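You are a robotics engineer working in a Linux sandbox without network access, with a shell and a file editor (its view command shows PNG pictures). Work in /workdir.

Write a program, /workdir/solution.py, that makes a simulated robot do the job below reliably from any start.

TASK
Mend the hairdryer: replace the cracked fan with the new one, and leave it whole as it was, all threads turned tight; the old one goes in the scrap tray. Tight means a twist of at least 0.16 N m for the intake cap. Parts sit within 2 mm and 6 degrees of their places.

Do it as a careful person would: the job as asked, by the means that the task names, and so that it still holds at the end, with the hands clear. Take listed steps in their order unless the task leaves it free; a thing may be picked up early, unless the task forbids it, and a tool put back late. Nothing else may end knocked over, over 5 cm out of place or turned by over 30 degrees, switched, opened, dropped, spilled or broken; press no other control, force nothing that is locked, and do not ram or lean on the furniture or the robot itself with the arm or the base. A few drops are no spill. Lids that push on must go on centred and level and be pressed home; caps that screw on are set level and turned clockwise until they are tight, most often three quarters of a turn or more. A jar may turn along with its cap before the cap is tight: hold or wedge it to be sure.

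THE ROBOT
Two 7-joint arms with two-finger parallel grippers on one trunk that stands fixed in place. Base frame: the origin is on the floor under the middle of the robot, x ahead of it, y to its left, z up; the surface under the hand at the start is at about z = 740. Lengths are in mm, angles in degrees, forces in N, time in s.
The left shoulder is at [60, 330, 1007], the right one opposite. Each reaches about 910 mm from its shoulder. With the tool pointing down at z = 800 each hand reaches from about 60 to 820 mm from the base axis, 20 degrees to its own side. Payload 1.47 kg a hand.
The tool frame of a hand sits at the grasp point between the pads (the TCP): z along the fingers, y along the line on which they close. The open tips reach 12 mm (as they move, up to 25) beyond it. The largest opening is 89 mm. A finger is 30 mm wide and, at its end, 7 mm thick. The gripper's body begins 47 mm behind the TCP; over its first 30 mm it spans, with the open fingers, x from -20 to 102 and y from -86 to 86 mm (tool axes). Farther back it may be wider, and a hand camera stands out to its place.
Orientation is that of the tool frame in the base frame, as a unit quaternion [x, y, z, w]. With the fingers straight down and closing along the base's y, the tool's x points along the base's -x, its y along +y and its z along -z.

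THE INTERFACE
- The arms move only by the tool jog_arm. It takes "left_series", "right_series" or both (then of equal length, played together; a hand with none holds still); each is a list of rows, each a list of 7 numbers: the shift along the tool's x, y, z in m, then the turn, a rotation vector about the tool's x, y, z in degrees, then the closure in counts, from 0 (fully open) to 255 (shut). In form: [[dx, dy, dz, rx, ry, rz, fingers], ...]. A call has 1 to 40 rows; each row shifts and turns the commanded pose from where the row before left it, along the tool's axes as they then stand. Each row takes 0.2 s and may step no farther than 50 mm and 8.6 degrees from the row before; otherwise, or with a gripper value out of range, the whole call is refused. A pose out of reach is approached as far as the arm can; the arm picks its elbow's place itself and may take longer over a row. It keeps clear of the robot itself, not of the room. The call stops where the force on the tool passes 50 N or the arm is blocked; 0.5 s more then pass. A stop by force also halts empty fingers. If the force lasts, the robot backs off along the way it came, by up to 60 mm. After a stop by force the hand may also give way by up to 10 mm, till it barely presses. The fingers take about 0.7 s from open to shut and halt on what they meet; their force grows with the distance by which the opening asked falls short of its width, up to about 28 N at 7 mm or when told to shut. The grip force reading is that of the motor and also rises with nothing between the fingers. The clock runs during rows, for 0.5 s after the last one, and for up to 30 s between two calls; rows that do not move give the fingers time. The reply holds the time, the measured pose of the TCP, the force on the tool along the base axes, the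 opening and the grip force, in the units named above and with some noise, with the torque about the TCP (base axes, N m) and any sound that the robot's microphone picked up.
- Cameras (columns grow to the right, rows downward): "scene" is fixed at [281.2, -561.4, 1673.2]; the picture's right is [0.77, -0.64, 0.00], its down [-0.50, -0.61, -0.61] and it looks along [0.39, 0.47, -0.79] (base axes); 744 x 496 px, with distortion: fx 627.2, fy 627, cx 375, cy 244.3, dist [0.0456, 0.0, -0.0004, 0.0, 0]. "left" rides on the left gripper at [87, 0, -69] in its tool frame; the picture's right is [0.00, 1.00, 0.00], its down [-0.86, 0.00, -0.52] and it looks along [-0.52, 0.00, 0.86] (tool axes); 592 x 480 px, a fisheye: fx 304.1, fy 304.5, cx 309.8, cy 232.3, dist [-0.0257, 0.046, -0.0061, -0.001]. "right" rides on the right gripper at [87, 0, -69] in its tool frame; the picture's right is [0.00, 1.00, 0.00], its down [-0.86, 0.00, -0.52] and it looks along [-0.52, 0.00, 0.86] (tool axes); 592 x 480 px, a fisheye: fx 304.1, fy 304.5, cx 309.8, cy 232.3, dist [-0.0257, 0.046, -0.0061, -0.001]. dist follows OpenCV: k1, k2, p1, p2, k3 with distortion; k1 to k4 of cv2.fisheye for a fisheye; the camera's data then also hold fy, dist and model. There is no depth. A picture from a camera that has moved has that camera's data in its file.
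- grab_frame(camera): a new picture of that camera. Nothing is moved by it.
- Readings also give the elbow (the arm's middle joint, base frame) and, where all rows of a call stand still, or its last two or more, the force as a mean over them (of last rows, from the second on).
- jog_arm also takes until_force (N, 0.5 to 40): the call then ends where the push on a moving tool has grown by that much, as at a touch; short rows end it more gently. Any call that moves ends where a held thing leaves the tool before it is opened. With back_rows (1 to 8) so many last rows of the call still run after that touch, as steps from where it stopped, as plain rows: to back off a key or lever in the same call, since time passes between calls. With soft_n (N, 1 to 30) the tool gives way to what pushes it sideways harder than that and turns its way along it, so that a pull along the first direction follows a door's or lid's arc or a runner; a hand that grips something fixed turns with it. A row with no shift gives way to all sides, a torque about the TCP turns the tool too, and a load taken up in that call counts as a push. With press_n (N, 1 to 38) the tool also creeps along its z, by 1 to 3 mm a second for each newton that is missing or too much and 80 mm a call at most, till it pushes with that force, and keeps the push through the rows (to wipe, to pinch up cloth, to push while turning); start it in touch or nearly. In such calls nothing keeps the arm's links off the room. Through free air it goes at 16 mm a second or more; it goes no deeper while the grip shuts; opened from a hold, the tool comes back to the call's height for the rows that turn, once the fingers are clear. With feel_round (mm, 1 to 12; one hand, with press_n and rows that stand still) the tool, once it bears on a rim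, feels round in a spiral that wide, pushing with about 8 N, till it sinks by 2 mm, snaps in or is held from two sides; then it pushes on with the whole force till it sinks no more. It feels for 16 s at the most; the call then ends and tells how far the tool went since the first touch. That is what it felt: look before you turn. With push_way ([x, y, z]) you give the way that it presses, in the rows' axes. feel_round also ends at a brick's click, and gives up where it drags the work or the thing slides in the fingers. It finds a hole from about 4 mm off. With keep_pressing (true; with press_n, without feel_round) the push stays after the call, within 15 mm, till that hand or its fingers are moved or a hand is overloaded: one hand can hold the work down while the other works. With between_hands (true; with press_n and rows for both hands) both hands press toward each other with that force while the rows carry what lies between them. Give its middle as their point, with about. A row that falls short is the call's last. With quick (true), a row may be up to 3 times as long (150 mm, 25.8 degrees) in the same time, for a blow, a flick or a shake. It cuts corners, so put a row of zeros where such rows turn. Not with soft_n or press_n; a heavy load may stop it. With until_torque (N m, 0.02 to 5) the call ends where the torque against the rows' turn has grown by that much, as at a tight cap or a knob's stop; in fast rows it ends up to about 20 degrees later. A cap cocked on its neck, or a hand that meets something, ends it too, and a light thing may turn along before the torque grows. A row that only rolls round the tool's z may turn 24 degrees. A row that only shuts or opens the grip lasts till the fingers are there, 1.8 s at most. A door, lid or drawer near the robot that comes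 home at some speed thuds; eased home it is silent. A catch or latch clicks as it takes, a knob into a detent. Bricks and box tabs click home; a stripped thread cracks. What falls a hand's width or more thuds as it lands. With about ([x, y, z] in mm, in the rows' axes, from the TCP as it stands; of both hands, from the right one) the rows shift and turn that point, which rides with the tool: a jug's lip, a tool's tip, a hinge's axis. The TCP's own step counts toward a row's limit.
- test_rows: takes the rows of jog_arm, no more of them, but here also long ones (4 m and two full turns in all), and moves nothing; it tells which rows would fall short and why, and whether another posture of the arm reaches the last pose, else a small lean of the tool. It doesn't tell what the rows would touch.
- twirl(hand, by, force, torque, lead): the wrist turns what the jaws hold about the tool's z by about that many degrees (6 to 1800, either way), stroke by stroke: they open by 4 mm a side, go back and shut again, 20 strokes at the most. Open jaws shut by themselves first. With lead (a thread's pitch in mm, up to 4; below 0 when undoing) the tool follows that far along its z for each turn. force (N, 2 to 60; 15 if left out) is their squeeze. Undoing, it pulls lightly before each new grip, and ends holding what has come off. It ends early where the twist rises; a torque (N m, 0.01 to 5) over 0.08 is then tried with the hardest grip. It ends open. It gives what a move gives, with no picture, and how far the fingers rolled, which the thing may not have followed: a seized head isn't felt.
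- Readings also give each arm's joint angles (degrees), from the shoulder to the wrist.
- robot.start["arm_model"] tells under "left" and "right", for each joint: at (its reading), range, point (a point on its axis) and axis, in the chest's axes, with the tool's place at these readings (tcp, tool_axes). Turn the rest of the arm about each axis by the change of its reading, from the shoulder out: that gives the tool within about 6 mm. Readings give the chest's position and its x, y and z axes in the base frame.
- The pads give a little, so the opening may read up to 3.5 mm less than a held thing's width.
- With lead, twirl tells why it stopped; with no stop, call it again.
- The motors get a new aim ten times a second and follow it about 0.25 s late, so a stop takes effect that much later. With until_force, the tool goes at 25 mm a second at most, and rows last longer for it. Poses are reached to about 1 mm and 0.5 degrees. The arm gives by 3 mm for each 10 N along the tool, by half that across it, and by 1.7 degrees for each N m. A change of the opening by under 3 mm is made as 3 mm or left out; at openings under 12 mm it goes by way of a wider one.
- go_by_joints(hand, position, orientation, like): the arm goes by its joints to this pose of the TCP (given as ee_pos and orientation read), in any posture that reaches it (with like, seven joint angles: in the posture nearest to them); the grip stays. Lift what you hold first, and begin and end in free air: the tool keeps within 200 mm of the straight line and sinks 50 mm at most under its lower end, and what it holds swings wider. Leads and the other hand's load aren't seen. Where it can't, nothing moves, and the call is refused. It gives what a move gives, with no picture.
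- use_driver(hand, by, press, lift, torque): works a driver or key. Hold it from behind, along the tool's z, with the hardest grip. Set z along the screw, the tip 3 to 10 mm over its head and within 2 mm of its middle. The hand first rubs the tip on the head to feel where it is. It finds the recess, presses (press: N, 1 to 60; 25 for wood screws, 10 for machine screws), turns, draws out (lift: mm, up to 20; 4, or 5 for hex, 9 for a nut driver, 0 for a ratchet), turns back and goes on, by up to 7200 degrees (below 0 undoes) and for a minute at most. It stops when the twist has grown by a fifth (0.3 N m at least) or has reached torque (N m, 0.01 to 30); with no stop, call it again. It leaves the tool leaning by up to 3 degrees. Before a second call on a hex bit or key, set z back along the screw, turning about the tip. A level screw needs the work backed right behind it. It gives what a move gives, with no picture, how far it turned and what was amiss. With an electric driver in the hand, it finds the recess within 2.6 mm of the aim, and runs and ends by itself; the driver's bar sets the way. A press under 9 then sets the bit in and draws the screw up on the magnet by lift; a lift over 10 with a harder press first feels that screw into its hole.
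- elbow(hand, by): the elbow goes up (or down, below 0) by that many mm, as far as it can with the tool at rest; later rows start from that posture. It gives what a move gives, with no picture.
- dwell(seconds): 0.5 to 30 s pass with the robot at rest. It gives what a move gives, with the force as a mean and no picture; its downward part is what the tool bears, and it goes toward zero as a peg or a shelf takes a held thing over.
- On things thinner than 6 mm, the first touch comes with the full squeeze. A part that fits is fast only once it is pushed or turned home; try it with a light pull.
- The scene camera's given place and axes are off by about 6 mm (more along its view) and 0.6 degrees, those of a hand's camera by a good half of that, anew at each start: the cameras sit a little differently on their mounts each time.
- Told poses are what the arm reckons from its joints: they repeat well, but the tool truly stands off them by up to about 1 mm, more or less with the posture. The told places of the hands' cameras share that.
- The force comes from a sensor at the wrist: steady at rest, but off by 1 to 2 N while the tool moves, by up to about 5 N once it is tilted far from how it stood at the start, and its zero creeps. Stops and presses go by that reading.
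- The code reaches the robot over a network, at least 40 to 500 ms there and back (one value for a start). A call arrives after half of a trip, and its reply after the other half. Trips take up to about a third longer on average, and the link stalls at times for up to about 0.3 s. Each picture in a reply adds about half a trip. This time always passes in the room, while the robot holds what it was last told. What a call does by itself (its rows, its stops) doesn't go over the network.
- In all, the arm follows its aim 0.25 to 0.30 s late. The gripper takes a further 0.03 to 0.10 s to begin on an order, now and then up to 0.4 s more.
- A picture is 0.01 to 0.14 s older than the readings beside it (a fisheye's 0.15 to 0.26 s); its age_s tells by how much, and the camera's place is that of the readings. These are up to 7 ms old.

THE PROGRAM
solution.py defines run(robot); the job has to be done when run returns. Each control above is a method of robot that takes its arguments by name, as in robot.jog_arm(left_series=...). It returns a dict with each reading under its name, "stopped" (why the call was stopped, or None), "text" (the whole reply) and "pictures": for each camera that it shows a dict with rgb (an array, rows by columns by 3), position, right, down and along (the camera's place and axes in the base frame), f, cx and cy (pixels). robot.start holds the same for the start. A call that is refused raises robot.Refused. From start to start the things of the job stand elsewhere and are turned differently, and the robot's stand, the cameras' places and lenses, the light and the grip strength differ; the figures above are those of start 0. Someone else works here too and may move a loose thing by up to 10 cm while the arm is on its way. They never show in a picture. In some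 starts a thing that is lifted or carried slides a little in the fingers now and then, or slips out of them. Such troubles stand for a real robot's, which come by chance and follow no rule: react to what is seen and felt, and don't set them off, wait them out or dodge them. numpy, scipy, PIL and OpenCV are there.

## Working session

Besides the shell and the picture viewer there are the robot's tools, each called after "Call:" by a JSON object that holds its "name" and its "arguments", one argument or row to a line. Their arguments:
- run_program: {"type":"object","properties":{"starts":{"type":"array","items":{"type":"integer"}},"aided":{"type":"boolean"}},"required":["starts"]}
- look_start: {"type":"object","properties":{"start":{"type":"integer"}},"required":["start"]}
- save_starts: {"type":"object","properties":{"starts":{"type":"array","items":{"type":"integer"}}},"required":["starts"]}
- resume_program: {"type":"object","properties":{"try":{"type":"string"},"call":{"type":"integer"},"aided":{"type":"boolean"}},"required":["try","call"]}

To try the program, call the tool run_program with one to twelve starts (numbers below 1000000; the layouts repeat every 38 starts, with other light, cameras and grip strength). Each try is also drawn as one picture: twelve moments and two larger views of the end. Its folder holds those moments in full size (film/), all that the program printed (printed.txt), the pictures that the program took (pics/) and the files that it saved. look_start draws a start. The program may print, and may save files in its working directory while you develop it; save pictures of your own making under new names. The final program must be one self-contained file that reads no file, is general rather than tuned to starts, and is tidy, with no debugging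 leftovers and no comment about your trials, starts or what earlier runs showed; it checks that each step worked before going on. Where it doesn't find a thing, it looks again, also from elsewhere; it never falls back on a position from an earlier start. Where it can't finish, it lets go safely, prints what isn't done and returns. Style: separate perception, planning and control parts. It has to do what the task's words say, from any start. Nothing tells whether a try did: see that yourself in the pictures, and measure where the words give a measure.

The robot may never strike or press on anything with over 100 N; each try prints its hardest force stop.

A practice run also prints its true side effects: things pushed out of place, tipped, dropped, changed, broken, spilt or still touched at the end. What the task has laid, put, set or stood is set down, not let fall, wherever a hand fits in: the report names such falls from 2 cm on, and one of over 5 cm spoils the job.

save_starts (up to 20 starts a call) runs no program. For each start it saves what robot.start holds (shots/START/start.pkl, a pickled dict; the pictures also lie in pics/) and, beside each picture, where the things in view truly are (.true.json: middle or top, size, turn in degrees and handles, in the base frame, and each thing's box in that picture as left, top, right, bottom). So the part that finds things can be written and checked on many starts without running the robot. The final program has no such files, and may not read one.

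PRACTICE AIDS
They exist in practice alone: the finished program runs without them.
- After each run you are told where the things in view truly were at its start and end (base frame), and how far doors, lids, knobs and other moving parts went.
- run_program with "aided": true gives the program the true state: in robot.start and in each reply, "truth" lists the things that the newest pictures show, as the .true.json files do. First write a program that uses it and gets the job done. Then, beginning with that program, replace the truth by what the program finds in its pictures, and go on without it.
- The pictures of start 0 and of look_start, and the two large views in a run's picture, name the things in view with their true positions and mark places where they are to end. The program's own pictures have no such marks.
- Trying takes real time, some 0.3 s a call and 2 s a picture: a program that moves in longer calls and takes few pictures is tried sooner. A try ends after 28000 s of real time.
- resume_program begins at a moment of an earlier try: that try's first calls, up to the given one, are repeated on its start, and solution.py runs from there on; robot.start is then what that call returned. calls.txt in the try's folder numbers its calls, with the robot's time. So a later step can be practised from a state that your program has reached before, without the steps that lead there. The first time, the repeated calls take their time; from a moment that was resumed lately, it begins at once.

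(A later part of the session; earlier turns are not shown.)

```bash
cd /workdir/dev && ls && cat build.sh && wc -l p*.py && cat p0_head.py p0b_geo.py p1_cam.py p2_fit.py p2b_parts.py
```

```text
build.sh
data.py
dbg.py
e1.py
e10.py
e11.py
e12.py
e13.py
e2.py
e3.py
e4.py
e5.py
e6.py
e7.py
e8.py
e9.py
lib.py
mont.py
mounts.pkl
p0_head.py
p0b_geo.py
p1_cam.py
p2_fit.py
p2b_parts.py
p3_map.py
p4_plan.py
p5_arm.py
p6_job.py
rep.py
t1.py
t10.py
t11.py
t12.py
t2.py
t3.py
t4.py
t5.py
t6.py
t7.py
t8.py
t9.py
vm.py
xlib.py
z1.py
#!/bin/bash
# build.sh [final]
cd /workdir/dev
P="p0_head.py p0b_geo.py p1_cam.py p2_fit.py p2b_parts.py p3_map.py p4_plan.py p5_arm.py p6_job.py"
if [ "$1" = final ]; then cat $P | grep -v -E '^\s*(LOG|TRACE|SAVE)\(|DEBUG' > ../solution.py; else cat $P dbg.py $1 > ../solution.py; fi
python -m py_compile ../solution.py && wc -l ../solution.py
   20 p0_head.py
   22 p0b_geo.py
  130 p1_cam.py
   97 p2_fit.py
   42 p2b_parts.py
   78 p3_map.py
  182 p4_plan.py
  133 p5_arm.py
  348 p6_job.py
 1052 total
"""Mend a hairdryer that stands nose down in a service stand: swap its cracked fan.

From the top, the dryer carries a screwed intake cap, a fan guard (with the lint
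screen and the air filter on its pin) and the fan, which sits on the motor shaft.
Lengths are in mm, angles in degrees, forces in N; all in the robot's base frame.
"""
from contextlib import suppress
from dataclasses import dataclass, field

import cv2
import numpy as np
from scipy import ndimage
from scipy.optimize import least_squares
from scipy.spatial.transform import Rotation

TABLE = 740.0
TWIST = 0.28   # N m to which the cap is tightened; 0.16 is asked for
TRAY_SIZE = (150.0, 120.0)
UP = np.array([0.0, 0.0, 1.0])

CAMERA_AT = np.array([86.7, 0.0, -69.7])
DEBUG = []

@dataclass
class Pose:
    """A place and an orientation."""
    place: np.ndarray
    turn: Rotation = field(default_factory=Rotation.identity)

    def apply(self, points):
        return self.place + points @ self.turn.as_matrix().T

    def inverse(self):
        return Pose(-self.turn.inv().apply(self.place), self.turn.inv())

    def __mul__(self, other):
        return Pose(self.apply(other.place), self.turn * other.turn)

    @property
    def tilt(self):
        return np.degrees(np.arccos(np.clip(self.turn.apply(UP)[2], -1, 1)))

# ---------------------------------------------------------------------------
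# Perception: cameras and colours
# ---------------------------------------------------------------------------

class View:
    """A hand camera's picture, with the camera placed by the tool's reading and a mount."""

    def __init__(self, picture, tool, opening, mount=None):
        self.lens = picture
        self.tool, self.opening = tool, opening
        self.told_axes = np.array([picture["right"], picture["down"], picture["along"]], float).T
        self.set_mount(np.zeros(6) if mount is None else mount)
        self.rgb = balance(picture["rgb"])
        self.masks = colour_masks(self.rgb)
        self.edges = edge_field(self.rgb)

    def set_mount(self, mount):
        """`mount` corrects the nominal camera: a shift and a rotation vector, in its own axes."""
        self.origin = self.tool.apply(CAMERA_AT) + self.told_axes @ mount[:3]
        self.axes = self.told_axes @ Rotation.from_rotvec(mount[3:], degrees=True).as_matrix()

    def _bend(self, angle):
        k = self.lens["dist"]
        a2 = angle * angle
        return angle * (1 + a2 * (k[0] + a2 * (k[1] + a2 * (k[2] + a2 * k[3]))))

    def project(self, points):
        c = (points - self.origin) @ self.axes
        side = np.maximum(np.hypot(c[..., 0], c[..., 1]), 1e-9)
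        scale = self._bend(np.minimum(np.arctan2(side, c[..., 2]), 1.6)) / side
        return np.stack([self.lens["cx"] + self.lens["f"] * c[..., 0] * scale,
                         self.lens["cy"] + self.lens["fy"] * c[..., 1] * scale], -1)

    def on_plane(self, pixels, z):
        """Where the rays through these pixels meet the level plane at height z."""
        pixels = np.asarray(pixels, float)
        x = (pixels[..., 0] - self.lens["cx"]) / self.lens["f"]
        y = (pixels[..., 1] - self.lens["cy"]) / self.lens["fy"]
        bent = np.maximum(np.hypot(x, y), 1e-9)
        angles = np.linspace(0, 1.6, 800)
        angle = np.interp(bent, self._bend(angles), angles)
        rays = np.stack([x * np.sin(angle) / bent, y * np.sin(angle) / bent, np.cos(angle)], -1) @ self.axes.T
        return self.origin + rays * ((z - self.origin[2]) / np.minimum(rays[..., 2:], -1e-3))

    def shows(self, points):
        """Which points fall inside the picture, above the gripper's body."""
        x, y = np.moveaxis(self.project(points), -1, 0)
        return (x > 3) & (x < 588) & (y > 3) & (y < 432) & (np.hypot(x - self.lens["cx"], y - self.lens["cy"]) < 325)

    def sample(self, image, points):
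        return sample(image, self.project(points))


def sample(image, pixels):
    """Interpolated values of an image at an array of pixels; zero outside of it."""
    flat = pixels.reshape(-1, 2).astype(np.float32)
    count = len(flat)
    flat = np.pad(flat, ((0, -count % 1024), (0, 0))).reshape(-1, 1024, 2)
    values = cv2.remap(image.astype(np.float32, copy=False), flat, None, cv2.INTER_LINEAR)
    return values.reshape((-1,) + image.shape[2:])[:count].reshape(pixels.shape[:-1] + image.shape[2:])


def balance(rgb):
    """Scale the channels so that the wooden table, which fills most of a picture, reads 1."""
    rgb = rgb.astype(np.float32) + 6
    top = rgb[:rgb.shape[0] * 3 // 5:3, ::3].reshape(-1, 3)
    warm = top[(top[:, 0] > 1.05 * top[:, 1]) & (top[:, 1] > 1.12 * top[:, 2]) & (top[:, 1] > 45)]
    return rgb / np.median(warm if len(warm) > 500 else top, axis=0)


def colour_masks(rgb):
    """Masks of the colours that matter, from log ratios against the table's wood."""
    r, g, b = np.log(cv2.GaussianBlur(rgb, (0, 0), 1.0)).transpose(2, 0, 1)
    red, yellow = r - g, g - b
    wood = (np.abs(red) < 0.12) & (np.abs(yellow) < 0.17) & (g > -0.55) & (g < 0.45)
    return {"wood": wood,
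            "other": ~wood,
            "orange": (red > 0.22) & (yellow > 0.1),
            "red": (red > 0.5) & (yellow > -0.37) & (yellow < 0),
            "magenta": (red > 0.3) & (yellow < -0.37),
            "blue": (red < -0.32) & (yellow < -0.33),
            "dark": (np.abs(red) < 0.27) & (yellow < 0.1) & (g < -0.55)}


def calibrate(views):
    """Find a hand camera's mount: the one under which the table's grain agrees in all views."""
    middle = np.mean([v.tool.place[:2] for v in views], axis=0)
    span = np.arange(-260.0, 261.0)
    grid = np.stack([*np.meshgrid(middle[0] + span, middle[1] + span), np.full((521, 521), TABLE)], -1)
    spread = np.array([4, 4, 4, 0.5, 0.5, 0.5, 0.2, 0.2])
    state = np.zeros(8)

    def grain(view):
        wood = view.sample(view.masks["wood"], grid) > 0.5
        grey = np.log(np.maximum(view.sample(view.rgb[..., 1], grid), 0.05))
        blur = lambda s: cv2.GaussianBlur(grey * wood, (0, 0), s) / (cv2.GaussianBlur(wood * 1.0, (0, 0), s) + 1e-6)
        image = np.clip(128 + 1500 * (blur(1.2) - blur(7)) * wood, 0, 255).astype(np.uint8)
        return image, ndimage.binary_erosion(ndimage.binary_closing(wood, iterations=3), iterations=16)

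    def gaps(state, pairs):
        for view in views:
            view.set_mount(state[:6])
        slope = np.radians(state[6:])

        def on_table(view, pixels):
            level = view.on_plane(pixels, TABLE)
            return view.on_plane(pixels, TABLE + ((level[:, :2] - middle) @ slope)[:, None])[:, :2]
        return np.vstack([on_table(a, pa) - on_table(b, pb) for a, pa, b, pb in pairs])

    for scale in (2.0, 0.6, 0.3):
        maps = [grain(view) for view in views]
        pairs = []
        for i, j in zip(*np.triu_indices(len(views), 1)):
            both = (maps[i][1] & maps[j][1]).astype(np.uint8)
            here = cv2.goodFeaturesToTrack(maps[i][0], 80, 0.03, 14, mask=both, blockSize=15)
            if here is None:
                continue
            flow = dict(winSize=(31, 31), maxLevel=2 if scale > 1 else 0)
            there = cv2.calcOpticalFlowPyrLK(maps[i][0], maps[j][0], here, None, **flow)[0]
            back = cv2.calcOpticalFlowPyrLK(maps[j][0], maps[i][0], there, None, **flow)[0]
            good = np.linalg.norm(back - here, axis=2)[:, 0] < 0.7
            ends = [np.c_[p[good, 0] + middle + span[0], np.full(good.sum(), TABLE)] for p in (here, there)]
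            pairs.append((views[i], views[i].project(ends[0]), views[j], views[j].project(ends[1])))
        if sum(len(pair[1]) for pair in pairs) < 30:
            return None
        state = least_squares(lambda s: np.r_[gaps(s, pairs).ravel() / scale, s / spread], state, loss="cauchy").x
        agreeing = np.count_nonzero(np.linalg.norm(gaps(state, pairs), axis=1) < 1.0)
    DEBUG.append((state, agreeing, sum(len(pair[1]) for pair in pairs), np.median(np.linalg.norm(gaps(state, pairs), axis=1))))
    return state[:6] if agreeing >= 30 else None


@dataclass(frozen=True)
class Shape:
    """A turned part, with heights from its foot."""
    solids: tuple   # (inner radius, outer radius, bottom, top)
    rings: tuple    # circular edges that show in a picture: (radius, height)


CAP = Shape(((0, 28.6, 0, 66), (0, 25, 66, 72)), ((28.6, 0), (28, 69), (26.2, 71), (24.7, 72)))
GUARD = Shape(((0, 23.5, 0, 30), (0, 20.2, 30, 56)), ((23.5, 0), (20.5, 31), (20.3, 41), (20.1, 56), (6.2, 56)))
FAN = Shape(((17.3, 18.8, 0, 13.6), (0, 7, 0, 21.7)), ((18.8, 0.4), (18.8, 13.6), (17.3, 14), (7, 21.7), (3.2, 22)))
MOTOR = Shape(((0, 21, -6, 0), (0, 2.7, 0, 20)), ((21, 0),))


def edge_field(rgb):
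    """Edge strength and direction (as a doubled angle), each edge scaled to a peak of about 1."""
    smooth = cv2.GaussianBlur(rgb, (0, 0), 0.7)
    dx, dy = (cv2.Scharr(smooth, cv2.CV_32F, *order) / 32 for order in ((1, 0), (0, 1)))
    xx, yy, xy = (dx * dx).sum(2), (dy * dy).sum(2), (dx * dy).sum(2)
    floor = (0.012 + 0.035 * cv2.blur(smooth.mean(2), (5, 5))) ** 2
    scale = cv2.dilate(xx + yy, np.ones((5, 5))) + floor
    return np.dstack([xx - yy, 2 * xy]) / scale[..., None]


def behind_gripper(view, points):
    """Which of these points the hand's own fingers hide from its camera."""
    to_tool = view.tool.inverse()
    eye = to_tool.apply(view.origin)
    rays = to_tool.apply(points) - eye
    hidden = np.zeros(points.shape[:-1], bool)
    for x in (15.0, 0.0, -15.0):
        along = (x - eye[0]) / np.minimum(rays[..., 0], -1e-3)
        y, z = (eye[k] + along * rays[..., k] for k in (1, 2))
        outside = np.abs(y) - view.opening / 2
        hidden |= (along < 1) & (z < 25) & (outside > -0.5) & (outside < 14 + 1.2 * np.maximum(-z - 5, 0))
    return hidden


def outline(view, shape, pose):
    """Points on the edges of a shape that a view can see, in the shape's frame, and their tangents."""
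    eye = pose.inverse().apply(view.origin)
    points, tangents = [], []
    for radius, height in shape.rings:
        angle = np.linspace(0, 2 * np.pi, int(20 + 2 * radius), endpoint=False)
        points.append(np.c_[radius * np.cos(angle), radius * np.sin(angle), 0 * angle + height])
        tangents.append(np.c_[-np.sin(angle), np.cos(angle), 0 * angle])
    for _, radius, bottom, top in shape.solids:
        if np.hypot(*eye[:2]) > 1.3 * radius:
            heights = np.arange(bottom + 2, top - 1, 3.0)
            for side in (-1, 1):
                angle = np.arctan2(eye[1], eye[0]) + side * np.arccos(radius / np.hypot(*eye[:2])) + 0 * heights
                points.append(np.c_[radius * np.cos(angle), radius * np.sin(angle), heights])
                tangents.append(np.tile(UP, (len(heights), 1)))
    points, tangents = np.vstack(points), np.vstack(tangents)
    rays = (eye - points) / np.linalg.norm(eye - points, axis=1, keepdims=True)
    path = points[:, None] + rays[:, None] * np.arange(1.0, 80.0)[:, None]
    across, height = np.hypot(path[..., 0], path[..., 1]), path[..., 2]
    hidden = behind_gripper(view, pose.apply(points)) | ~view.shows(pose.apply(points))
    for inner, outer, bottom, top in shape.solids:
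        hidden |= ((across > inner - 0.01) & (across < outer - 0.3) & (height > bottom) & (height < top - 0.3)).any(1)
    return points[~hidden], tangents[~hidden]


def fit(view, shape, pose, spread):
    """Move a shape till its outline lies on a picture's edges; returns its pose and the match, up to 1.

    `spread` is how far off `pose` may be: shifts along and turns about its own x, y, z and x, y.
    """
    random = np.random.default_rng(0)
    spread = np.array(spread, float)
    middle = UP * np.mean([height for _, height in shape.rings])
    mean, cover = np.zeros(5), np.diag(spread ** 2)

    def moved(states):
        turn = Rotation.from_rotvec(np.c_[states[:, 3:], np.zeros(len(states))], degrees=True)
        return states[:, :3] + middle - turn.apply(middle), turn

    for _ in range(14):
        shifts, turns = moved(mean[None])
        found = pose * Pose(shifts[0], turns[0])
        points, tangents = outline(view, shape, found)
        if len(points) < 25:
            return pose, 0.0
        here = view.project(found.apply(points))
        step = view.project(found.apply(points + 0.1 * tangents)) - here
        doubled = 2 * np.arctan2(step[:, 1], step[:, 0]) + np.pi
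        states = random.multivariate_normal(mean, cover, 300, method="eigh")
        states[0] = mean
        shifts, turns = moved(states)
        pixels = view.project(pose.apply(shifts[:, None] + points @ turns.as_matrix().transpose(0, 2, 1)))
        scatter = np.sqrt(np.mean((pixels - here) ** 2))
        edges = view.edges if scatter < 2 else cv2.GaussianBlur(view.edges, (0, 0), scatter / 4)
        values = sample(edges, pixels)
        match = (values[..., 0] * np.cos(doubled) + values[..., 1] * np.sin(doubled)).mean(1)
        best = states[np.argsort(-match)[:24]]
        mean, cover = best[:12].mean(0), 1.2 * np.cov(best.T) + 0.15 * cover
    return found, float(match[0])


@dataclass(eq=False)
class Part:
    name: str
    shape: Shape
    colour: str
    grip: float         # the TCP's height over its foot when it is held
    seat: float         # its foot's height in its place on the dryer
    entry: float        # its foot's height when it just clears what is under it there
    pose: Pose = None   # of its foot; None while it is hidden, held or lost

    @property
    def width(self):
        return 2 * max(solid[1] for solid in self.shape.solids)

    @property
    def height(self):
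        return max(solid[3] for solid in self.shape.solids)


def recognise(view, part, guess, spread):
    """Fit a part near a guess: its pose and match if both outline and colour agree, else None and 0."""
    pose, match = fit(view, part.shape, guess, spread)
    if match < 0.26:
        return None, 0.0
    corners = np.rint(view.project(pose.apply(outline(view, part.shape, pose)[0]))).astype(np.int32)
    inside = cv2.fillConvexPoly(np.zeros(view.rgb.shape[:2], np.uint8), cv2.convexHull(corners), 1) > 0
    return (pose, match) if view.masks[part.colour][inside].mean() > 0.25 else (None, 0.0)


def blobs(view, part):
    """Rough places of the patches that have a part's colour and about its size."""
    mask = cv2.morphologyEx(view.masks[part.colour].astype(np.uint8), cv2.MORPH_CLOSE, np.ones((5, 5)))
    for contour in cv2.findContours(mask, cv2.RETR_LIST, cv2.CHAIN_APPROX_SIMPLE)[0]:
        moments = cv2.moments(cv2.convexHull(contour))
        if moments["m00"] > 60:
            pixel = np.array([moments["m10"], moments["m01"]]) / moments["m00"]
            place = view.on_plane(pixel, TABLE + 0.7 * part.height)
            area = moments["m00"] * (np.linalg.norm(place - view.origin) / view.lens["f"]) ** 2
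            if 0.2 < area / part.width ** 2 < 3 and view.shows(place) and not behind_gripper(view, place):
                yield place
```

```bash
cd /workdir/dev && cat p3_map.py p4_plan.py
```

```text
# ---------------------------------------------------------------------------
# Perception: the table seen from above
# ---------------------------------------------------------------------------

CELL = 5.0
GRID = np.stack(np.meshgrid(np.arange(150, 1000, CELL), np.arange(-700, 700, CELL), indexing="ij"), -1)


def at(chart, places):
    """The values of a chart on GRID at these places."""
    index = np.rint((places[..., :2] - GRID[0, 0]) / CELL).astype(int)
    return chart[tuple(np.clip(index[..., k], 0, chart.shape[k] - 1) for k in (0, 1))]


def distances(place):
    return np.linalg.norm(GRID - place[:2], axis=-1)


def disc(radius):
    size = 2 * int(round(radius / CELL)) + 1
    return cv2.getStructuringElement(cv2.MORPH_ELLIPSE, (size, size))


def votes(views, z, *colours):
    """For each cell at height z: how many views show each of these colours there."""
    points = np.dstack([GRID, np.full(GRID.shape[:2], z)])
    counts = np.zeros((len(colours),) + GRID.shape[:2], np.float32)
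    for view in views:
        pixels, clear = view.project(points), view.shows(points) & ~behind_gripper(view, points)
        counts += [clear * sample(view.masks[colour], pixels) for colour in colours]
    return counts


def peak(chart, kernel):
    """The place where a chart's mean under a kernel is highest, and that mean."""
    mean = cv2.filter2D(chart, -1, kernel.astype(np.float32) / kernel.sum(), borderType=cv2.BORDER_CONSTANT)
    return GRID[mean >= mean.max() - 1e-3][0].copy(), float(mean.max())


def find_dryer(views):
    """The rough axis of the dryer: a magenta body under a black cap."""
    body, cap = votes(views, TABLE + 95, "magenta", "wood"), votes(views, TABLE + 155, "dark", "wood")
    place, count = peak(np.minimum(body[0] - body[1], cap[0] - cap[1]), disc(25))
    return place if count > 1 else None


def find_tray(views):
    """The middle of the red scrap tray."""
    red, wood = votes(views, TABLE + 18, "red", "wood")
    best, middle = 0.3, None
    for angle in range(0, 180, 15):
        corners = cv2.boxPoints(((20, 20), tuple(np.array(TRAY_SIZE) / CELL), angle))
        kernel = cv2.fillConvexPoly(np.zeros((41, 41), np.uint8), np.rint(corners).astype(np.int32), 1)
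        place, count = peak(red - wood, kernel)
        if count > best:
            best, middle = count, place
    return middle


def chart_table(views):
    """Where the table is bare, and the height of what stands on it."""
    wood, other = votes(views, TABLE, "wood", "other")
    bare = ndimage.binary_opening((wood > 1.5) | (wood > other), disc(10))
    for view in views:
        pixels = np.stack(np.meshgrid(*map(np.arange, view.rgb.shape[1::-1])), -1)
        view.masks["raised"] = view.masks["magenta"] | (view.masks["other"] & at(bare, view.on_plane(pixels, TABLE)))
    heights = np.where(bare, TABLE, TABLE + 12).astype(np.float32)
    for z in np.arange(TABLE + 8, TABLE + 125, 8):
        wood, raised = votes(views, z, "wood", "raised")
        solid = ndimage.binary_opening((wood < 0.5) & (raised > 1.5), np.ones((2, 2)))
        heights[ndimage.binary_dilation(solid)] = z + 6
    # What hides a broad stretch of the table is the instruction card, which leans back from its foot.
    broad = ndimage.binary_erosion(~bare, disc(90), border_value=1) & (GRID[..., 0] > 600)
    broad = ndimage.binary_dilation(broad, disc(10), iterations=11, mask=~bare)
    lean = cv2.dilate(np.cumsum(broad, axis=0).astype(np.float32), np.ones((1, 11))) * CELL * 2.2
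    return bare, np.maximum(heights, TABLE + np.minimum(lean, 275))


class Bench:
    """What is known of the table: its fixed things, the tray and the parts."""

    def __init__(self, views, axis, tray, parts):
        self.bare, self.fixed = chart_table(views)
        self.axis, self.tray, self.parts = axis, tray, parts
        self.fixed[distances(axis) < 34] = TABLE + 160

    def floor(self, place):
        """The height of the table, or of the tray's floor or the stand's plate, at a place."""
        return TABLE + (4 if np.linalg.norm(place[:2] - self.tray) < 60 or not at(self.bare, place) else 0)

    def erase(self, part):
        """Take a loose part out of the chart of fixed things."""
        under = (distances(part.pose.place) < part.width / 2 + 14) & (self.fixed < TABLE + 50)
        self.bare[under], self.fixed[under] = True, TABLE

    def on_dryer(self, part):
        return part.pose.place[2] > TABLE + 100

    def search(self, view, part):
        """The best match for a part that stands anywhere in a view: its pose, or None, and the match."""
        others = [other.pose.place for other in self.parts if other is not part and other.pose]
        found = [(None, 0.0)]
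        for place in blobs(view, part):
            if 250 < place[0] < 900 and abs(place[1]) < 600 and at(self.fixed, place) < TABLE + 130 \
                    and all(np.linalg.norm(place[:2] - other[:2]) > 25 for other in others):
                spread = 0.18 * part.width
                found.append(recognise(view, part, Pose(np.r_[place[:2], self.floor(place)]), [spread, spread, 0, 0, 0]))
        return max(found, key=lambda item: item[1])

    def heights(self, margin=0, without=None):
        """The chart of everything, each thing widened by a margin."""
        chart = self.fixed.copy()
        rim = distances(self.tray)
        chart[(rim > 55) & (rim < 97)] = np.maximum(chart[(rim > 55) & (rim < 97)], TABLE + 28)
        chart[rim <= 55] = TABLE + 4
        for part in self.parts:
            if part.pose and part is not without:
                ends = part.pose.apply(np.outer([0, 0.5, 1], UP * part.height))
                under = np.min([distances(end) for end in ends], axis=0) < part.width / 2 + 2
                top = ends[:, 2].max() + part.width / 2 * np.sin(np.radians(part.pose.tilt))
                chart[under] = np.maximum(chart[under], top)
        return cv2.dilate(chart, disc(margin))


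# ---------------------------------------------------------------------------
# Planning: stances, free spots and routes
# ---------------------------------------------------------------------------

SIDE = {"left": 1, "right": -1}
DOWN = Rotation.from_quat([0, 1, 0, 0])
EASY_ROLL = 45


@dataclass
class Stance:
    """A tool pose, with a yaw that counts whole turns so that the wrist stays within its range."""
    place: np.ndarray
    yaw: float
    lean: Rotation = field(default_factory=Rotation.identity)

    @property
    def pose(self):
        return Pose(self.place, Rotation.from_euler("z", self.yaw, degrees=True) * DOWN * self.lean)

    def shifted(self, by):
        return Stance(self.place + by, self.yaw, self.lean)

    def at_height(self, z):
        return self.shifted(UP * (z - self.place[2]))

    def toward(self, other, share):
        lean = self.lean * Rotation.from_rotvec((self.lean.inv() * other.lean).as_rotvec() * share)
        return Stance(self.place + (other.place - self.place) * share, self.yaw + (other.yaw - self.yaw) * share, lean)

    def steps_to(self, other, step):
        turn = abs(other.yaw - self.yaw) + np.degrees((self.lean.inv() * other.lean).magnitude())
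        count = int(np.ceil(max(np.linalg.norm(other.place - self.place) / step, turn / 8)))
        return [self.toward(other, (k + 1) / count) for k in range(count)]


def shoulder(hand):
    return np.array([60.0, 330.0 * SIDE[hand], 1007.0])


def yaw_for(hand, place, roll):
    """The yaw at which the wrist is rolled this far from the line to the shoulder; it rolls from 25 to 335."""
    x, y = place[:2] - shoulder(hand)[:2]
    return np.degrees(np.arctan2(y, x)) + SIDE[hand] * roll


def upright(hand, place, roll=EASY_ROLL):
    return Stance(np.array(place, float), yaw_for(hand, np.array(place), roll))


def lookouts(hand):
    """Stances that overlook a hand's half of the table from several sides; it rests at the first."""
    return [upright(hand, (x, y * SIDE[hand], TABLE + z), roll) for x, y, z, roll in
            ((480, 420, 290, 45), (570, 260, 260, 35), (540, 120, 260, 115), (480, 190, 300, 185))]


def reaches(hand, stance):
    wrist = stance.pose.apply(-230 * UP) - shoulder(hand)
    return np.linalg.norm(wrist) < 708 and np.hypot(*wrist[:2]) > 270 and stance.place[1] * SIDE[hand] > -170


def hull(opening):
    """Points on the undersides of the fingers, the gripper, its camera and the wrist, in the tool's frame."""
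    half = opening / 2
    faces = [(-15, 15, half, half + 8, 24), (-15, 15, half, half + 18, 5), (-12, 12, half, half + 42, -25),
             (-24, 24, 0, 60, -47), (50, 104, 0, 20, -47), (-70, 50, 0, 45, -100), (-60, 60, 0, 60, -150)]
    spaced = lambda low, high: np.linspace(low, high, int((high - low) / 14) + 2)
    return np.array([(x, side * y, z) for x0, x1, y0, y1, z in faces
                     for x in spaced(x0, x1) for y in spaced(y0, y1) for side in (-1, 1)])


def clearance(chart, points, stance):
    """How far these points of the hand stay above a chart."""
    places = stance.pose.apply(points)
    return (places[:, 2] - at(chart, places)).min()


def roomiest(bench, hand, part, choices):
    """Of (stance, cost) choices for a hand round a part: the one with the most room for its cost, and its merit."""
    points = hull(part.width + 27)
    charts = {margin: bench.heights(margin, without=part) for margin in (0, 5, 10, 15, 20, 30)}
    best = None, -np.inf
    for stance, cost in choices:
        if reaches(hand, stance) and reaches(hand, stance.shifted(UP * (part.height + 45))):
            room = max((margin for margin, chart in charts.items() if clearance(chart, points, stance) > -0.5),
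                       default=-20 + 0.3 * clearance(charts[0], points, stance))
            best = max(best, (stance, room - cost), key=lambda item: item[1])
    return best


def plan_grasp(bench, hand, part):
    """The stance in which to take a loose part; the tool leans only for reach or room."""
    choices = []
    for tilt in (0, -12, 12, -24, 24):
        for roll in range(30, 335, 15):
            stance = upright(hand, part.pose.place, roll)
            stance.lean = Rotation.from_euler("y", tilt, degrees=True)
            tips = UP * (part.grip - 24 + 15 * abs(np.sin(np.radians(tilt))))
            choices.append((stance.shifted(tips - stance.pose.turn.apply(24 * UP)),
                            0.06 * abs(roll - EASY_ROLL) + (15 + abs(tilt) / 2 if tilt else 0)))
    return roomiest(bench, hand, part, choices)


def placing(hand, hold, foot, roll):
    """The stance that stands a held part upright with its foot at a place."""
    lean = Rotation.align_vectors([-UP], [hold.turn.apply(UP)])[0]
    stance = Stance(np.array(foot, float), yaw_for(hand, foot, roll), lean)
    return stance.shifted(-stance.pose.turn.apply(hold.place))


def plan_roll(bench, hand, part, hold, foot):
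    """The roll with which to set a held part down."""
    rolls = {roll: placing(hand, hold, foot, roll) for roll in range(30, 335, 15)}
    stance = roomiest(bench, hand, part, [(rolls[roll], 0.06 * abs(roll - EASY_ROLL)) for roll in rolls])[0]
    return next((roll for roll in rolls if rolls[roll] is stance), EASY_ROLL)


def plan_spot(bench, hands, near):
    """A place on the bare table, well clear of everything, that these hands reach."""
    room = ndimage.distance_transform_edt(bench.heights() <= TABLE) * CELL
    merit = np.minimum(room, 120) - 0.15 * distances(near)
    for hand in hands:
        reach = distances(shoulder(hand))
        merit[(reach < 420) | (reach > 665) | (GRID[..., 1] * SIDE[hand] < -130) | (np.abs(GRID[..., 1]) > 420)] = -np.inf
    return np.r_[GRID.reshape(-1, 2)[merit.argmax()], TABLE]


def plan_route(chart, points, start, goal, lowest):
    """Stances from start to goal that rise once, over all that is in the way, and come down again."""
    way = [start] + start.at_height(0).steps_to(goal.at_height(0), 25)
    need = np.array([max(stance.place[2] + 20 - clearance(chart, points, stance), lowest) for stance in way])
    need[0], need[-1] = max(need[0], start.place[2]), max(need[-1], goal.place[2])
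    need = ndimage.maximum_filter1d(np.minimum(np.maximum.accumulate(need), np.maximum.accumulate(need[::-1])[::-1]), 3)
    return [stance.at_height(z) for stance, z in zip(way, need)] + [goal]
```

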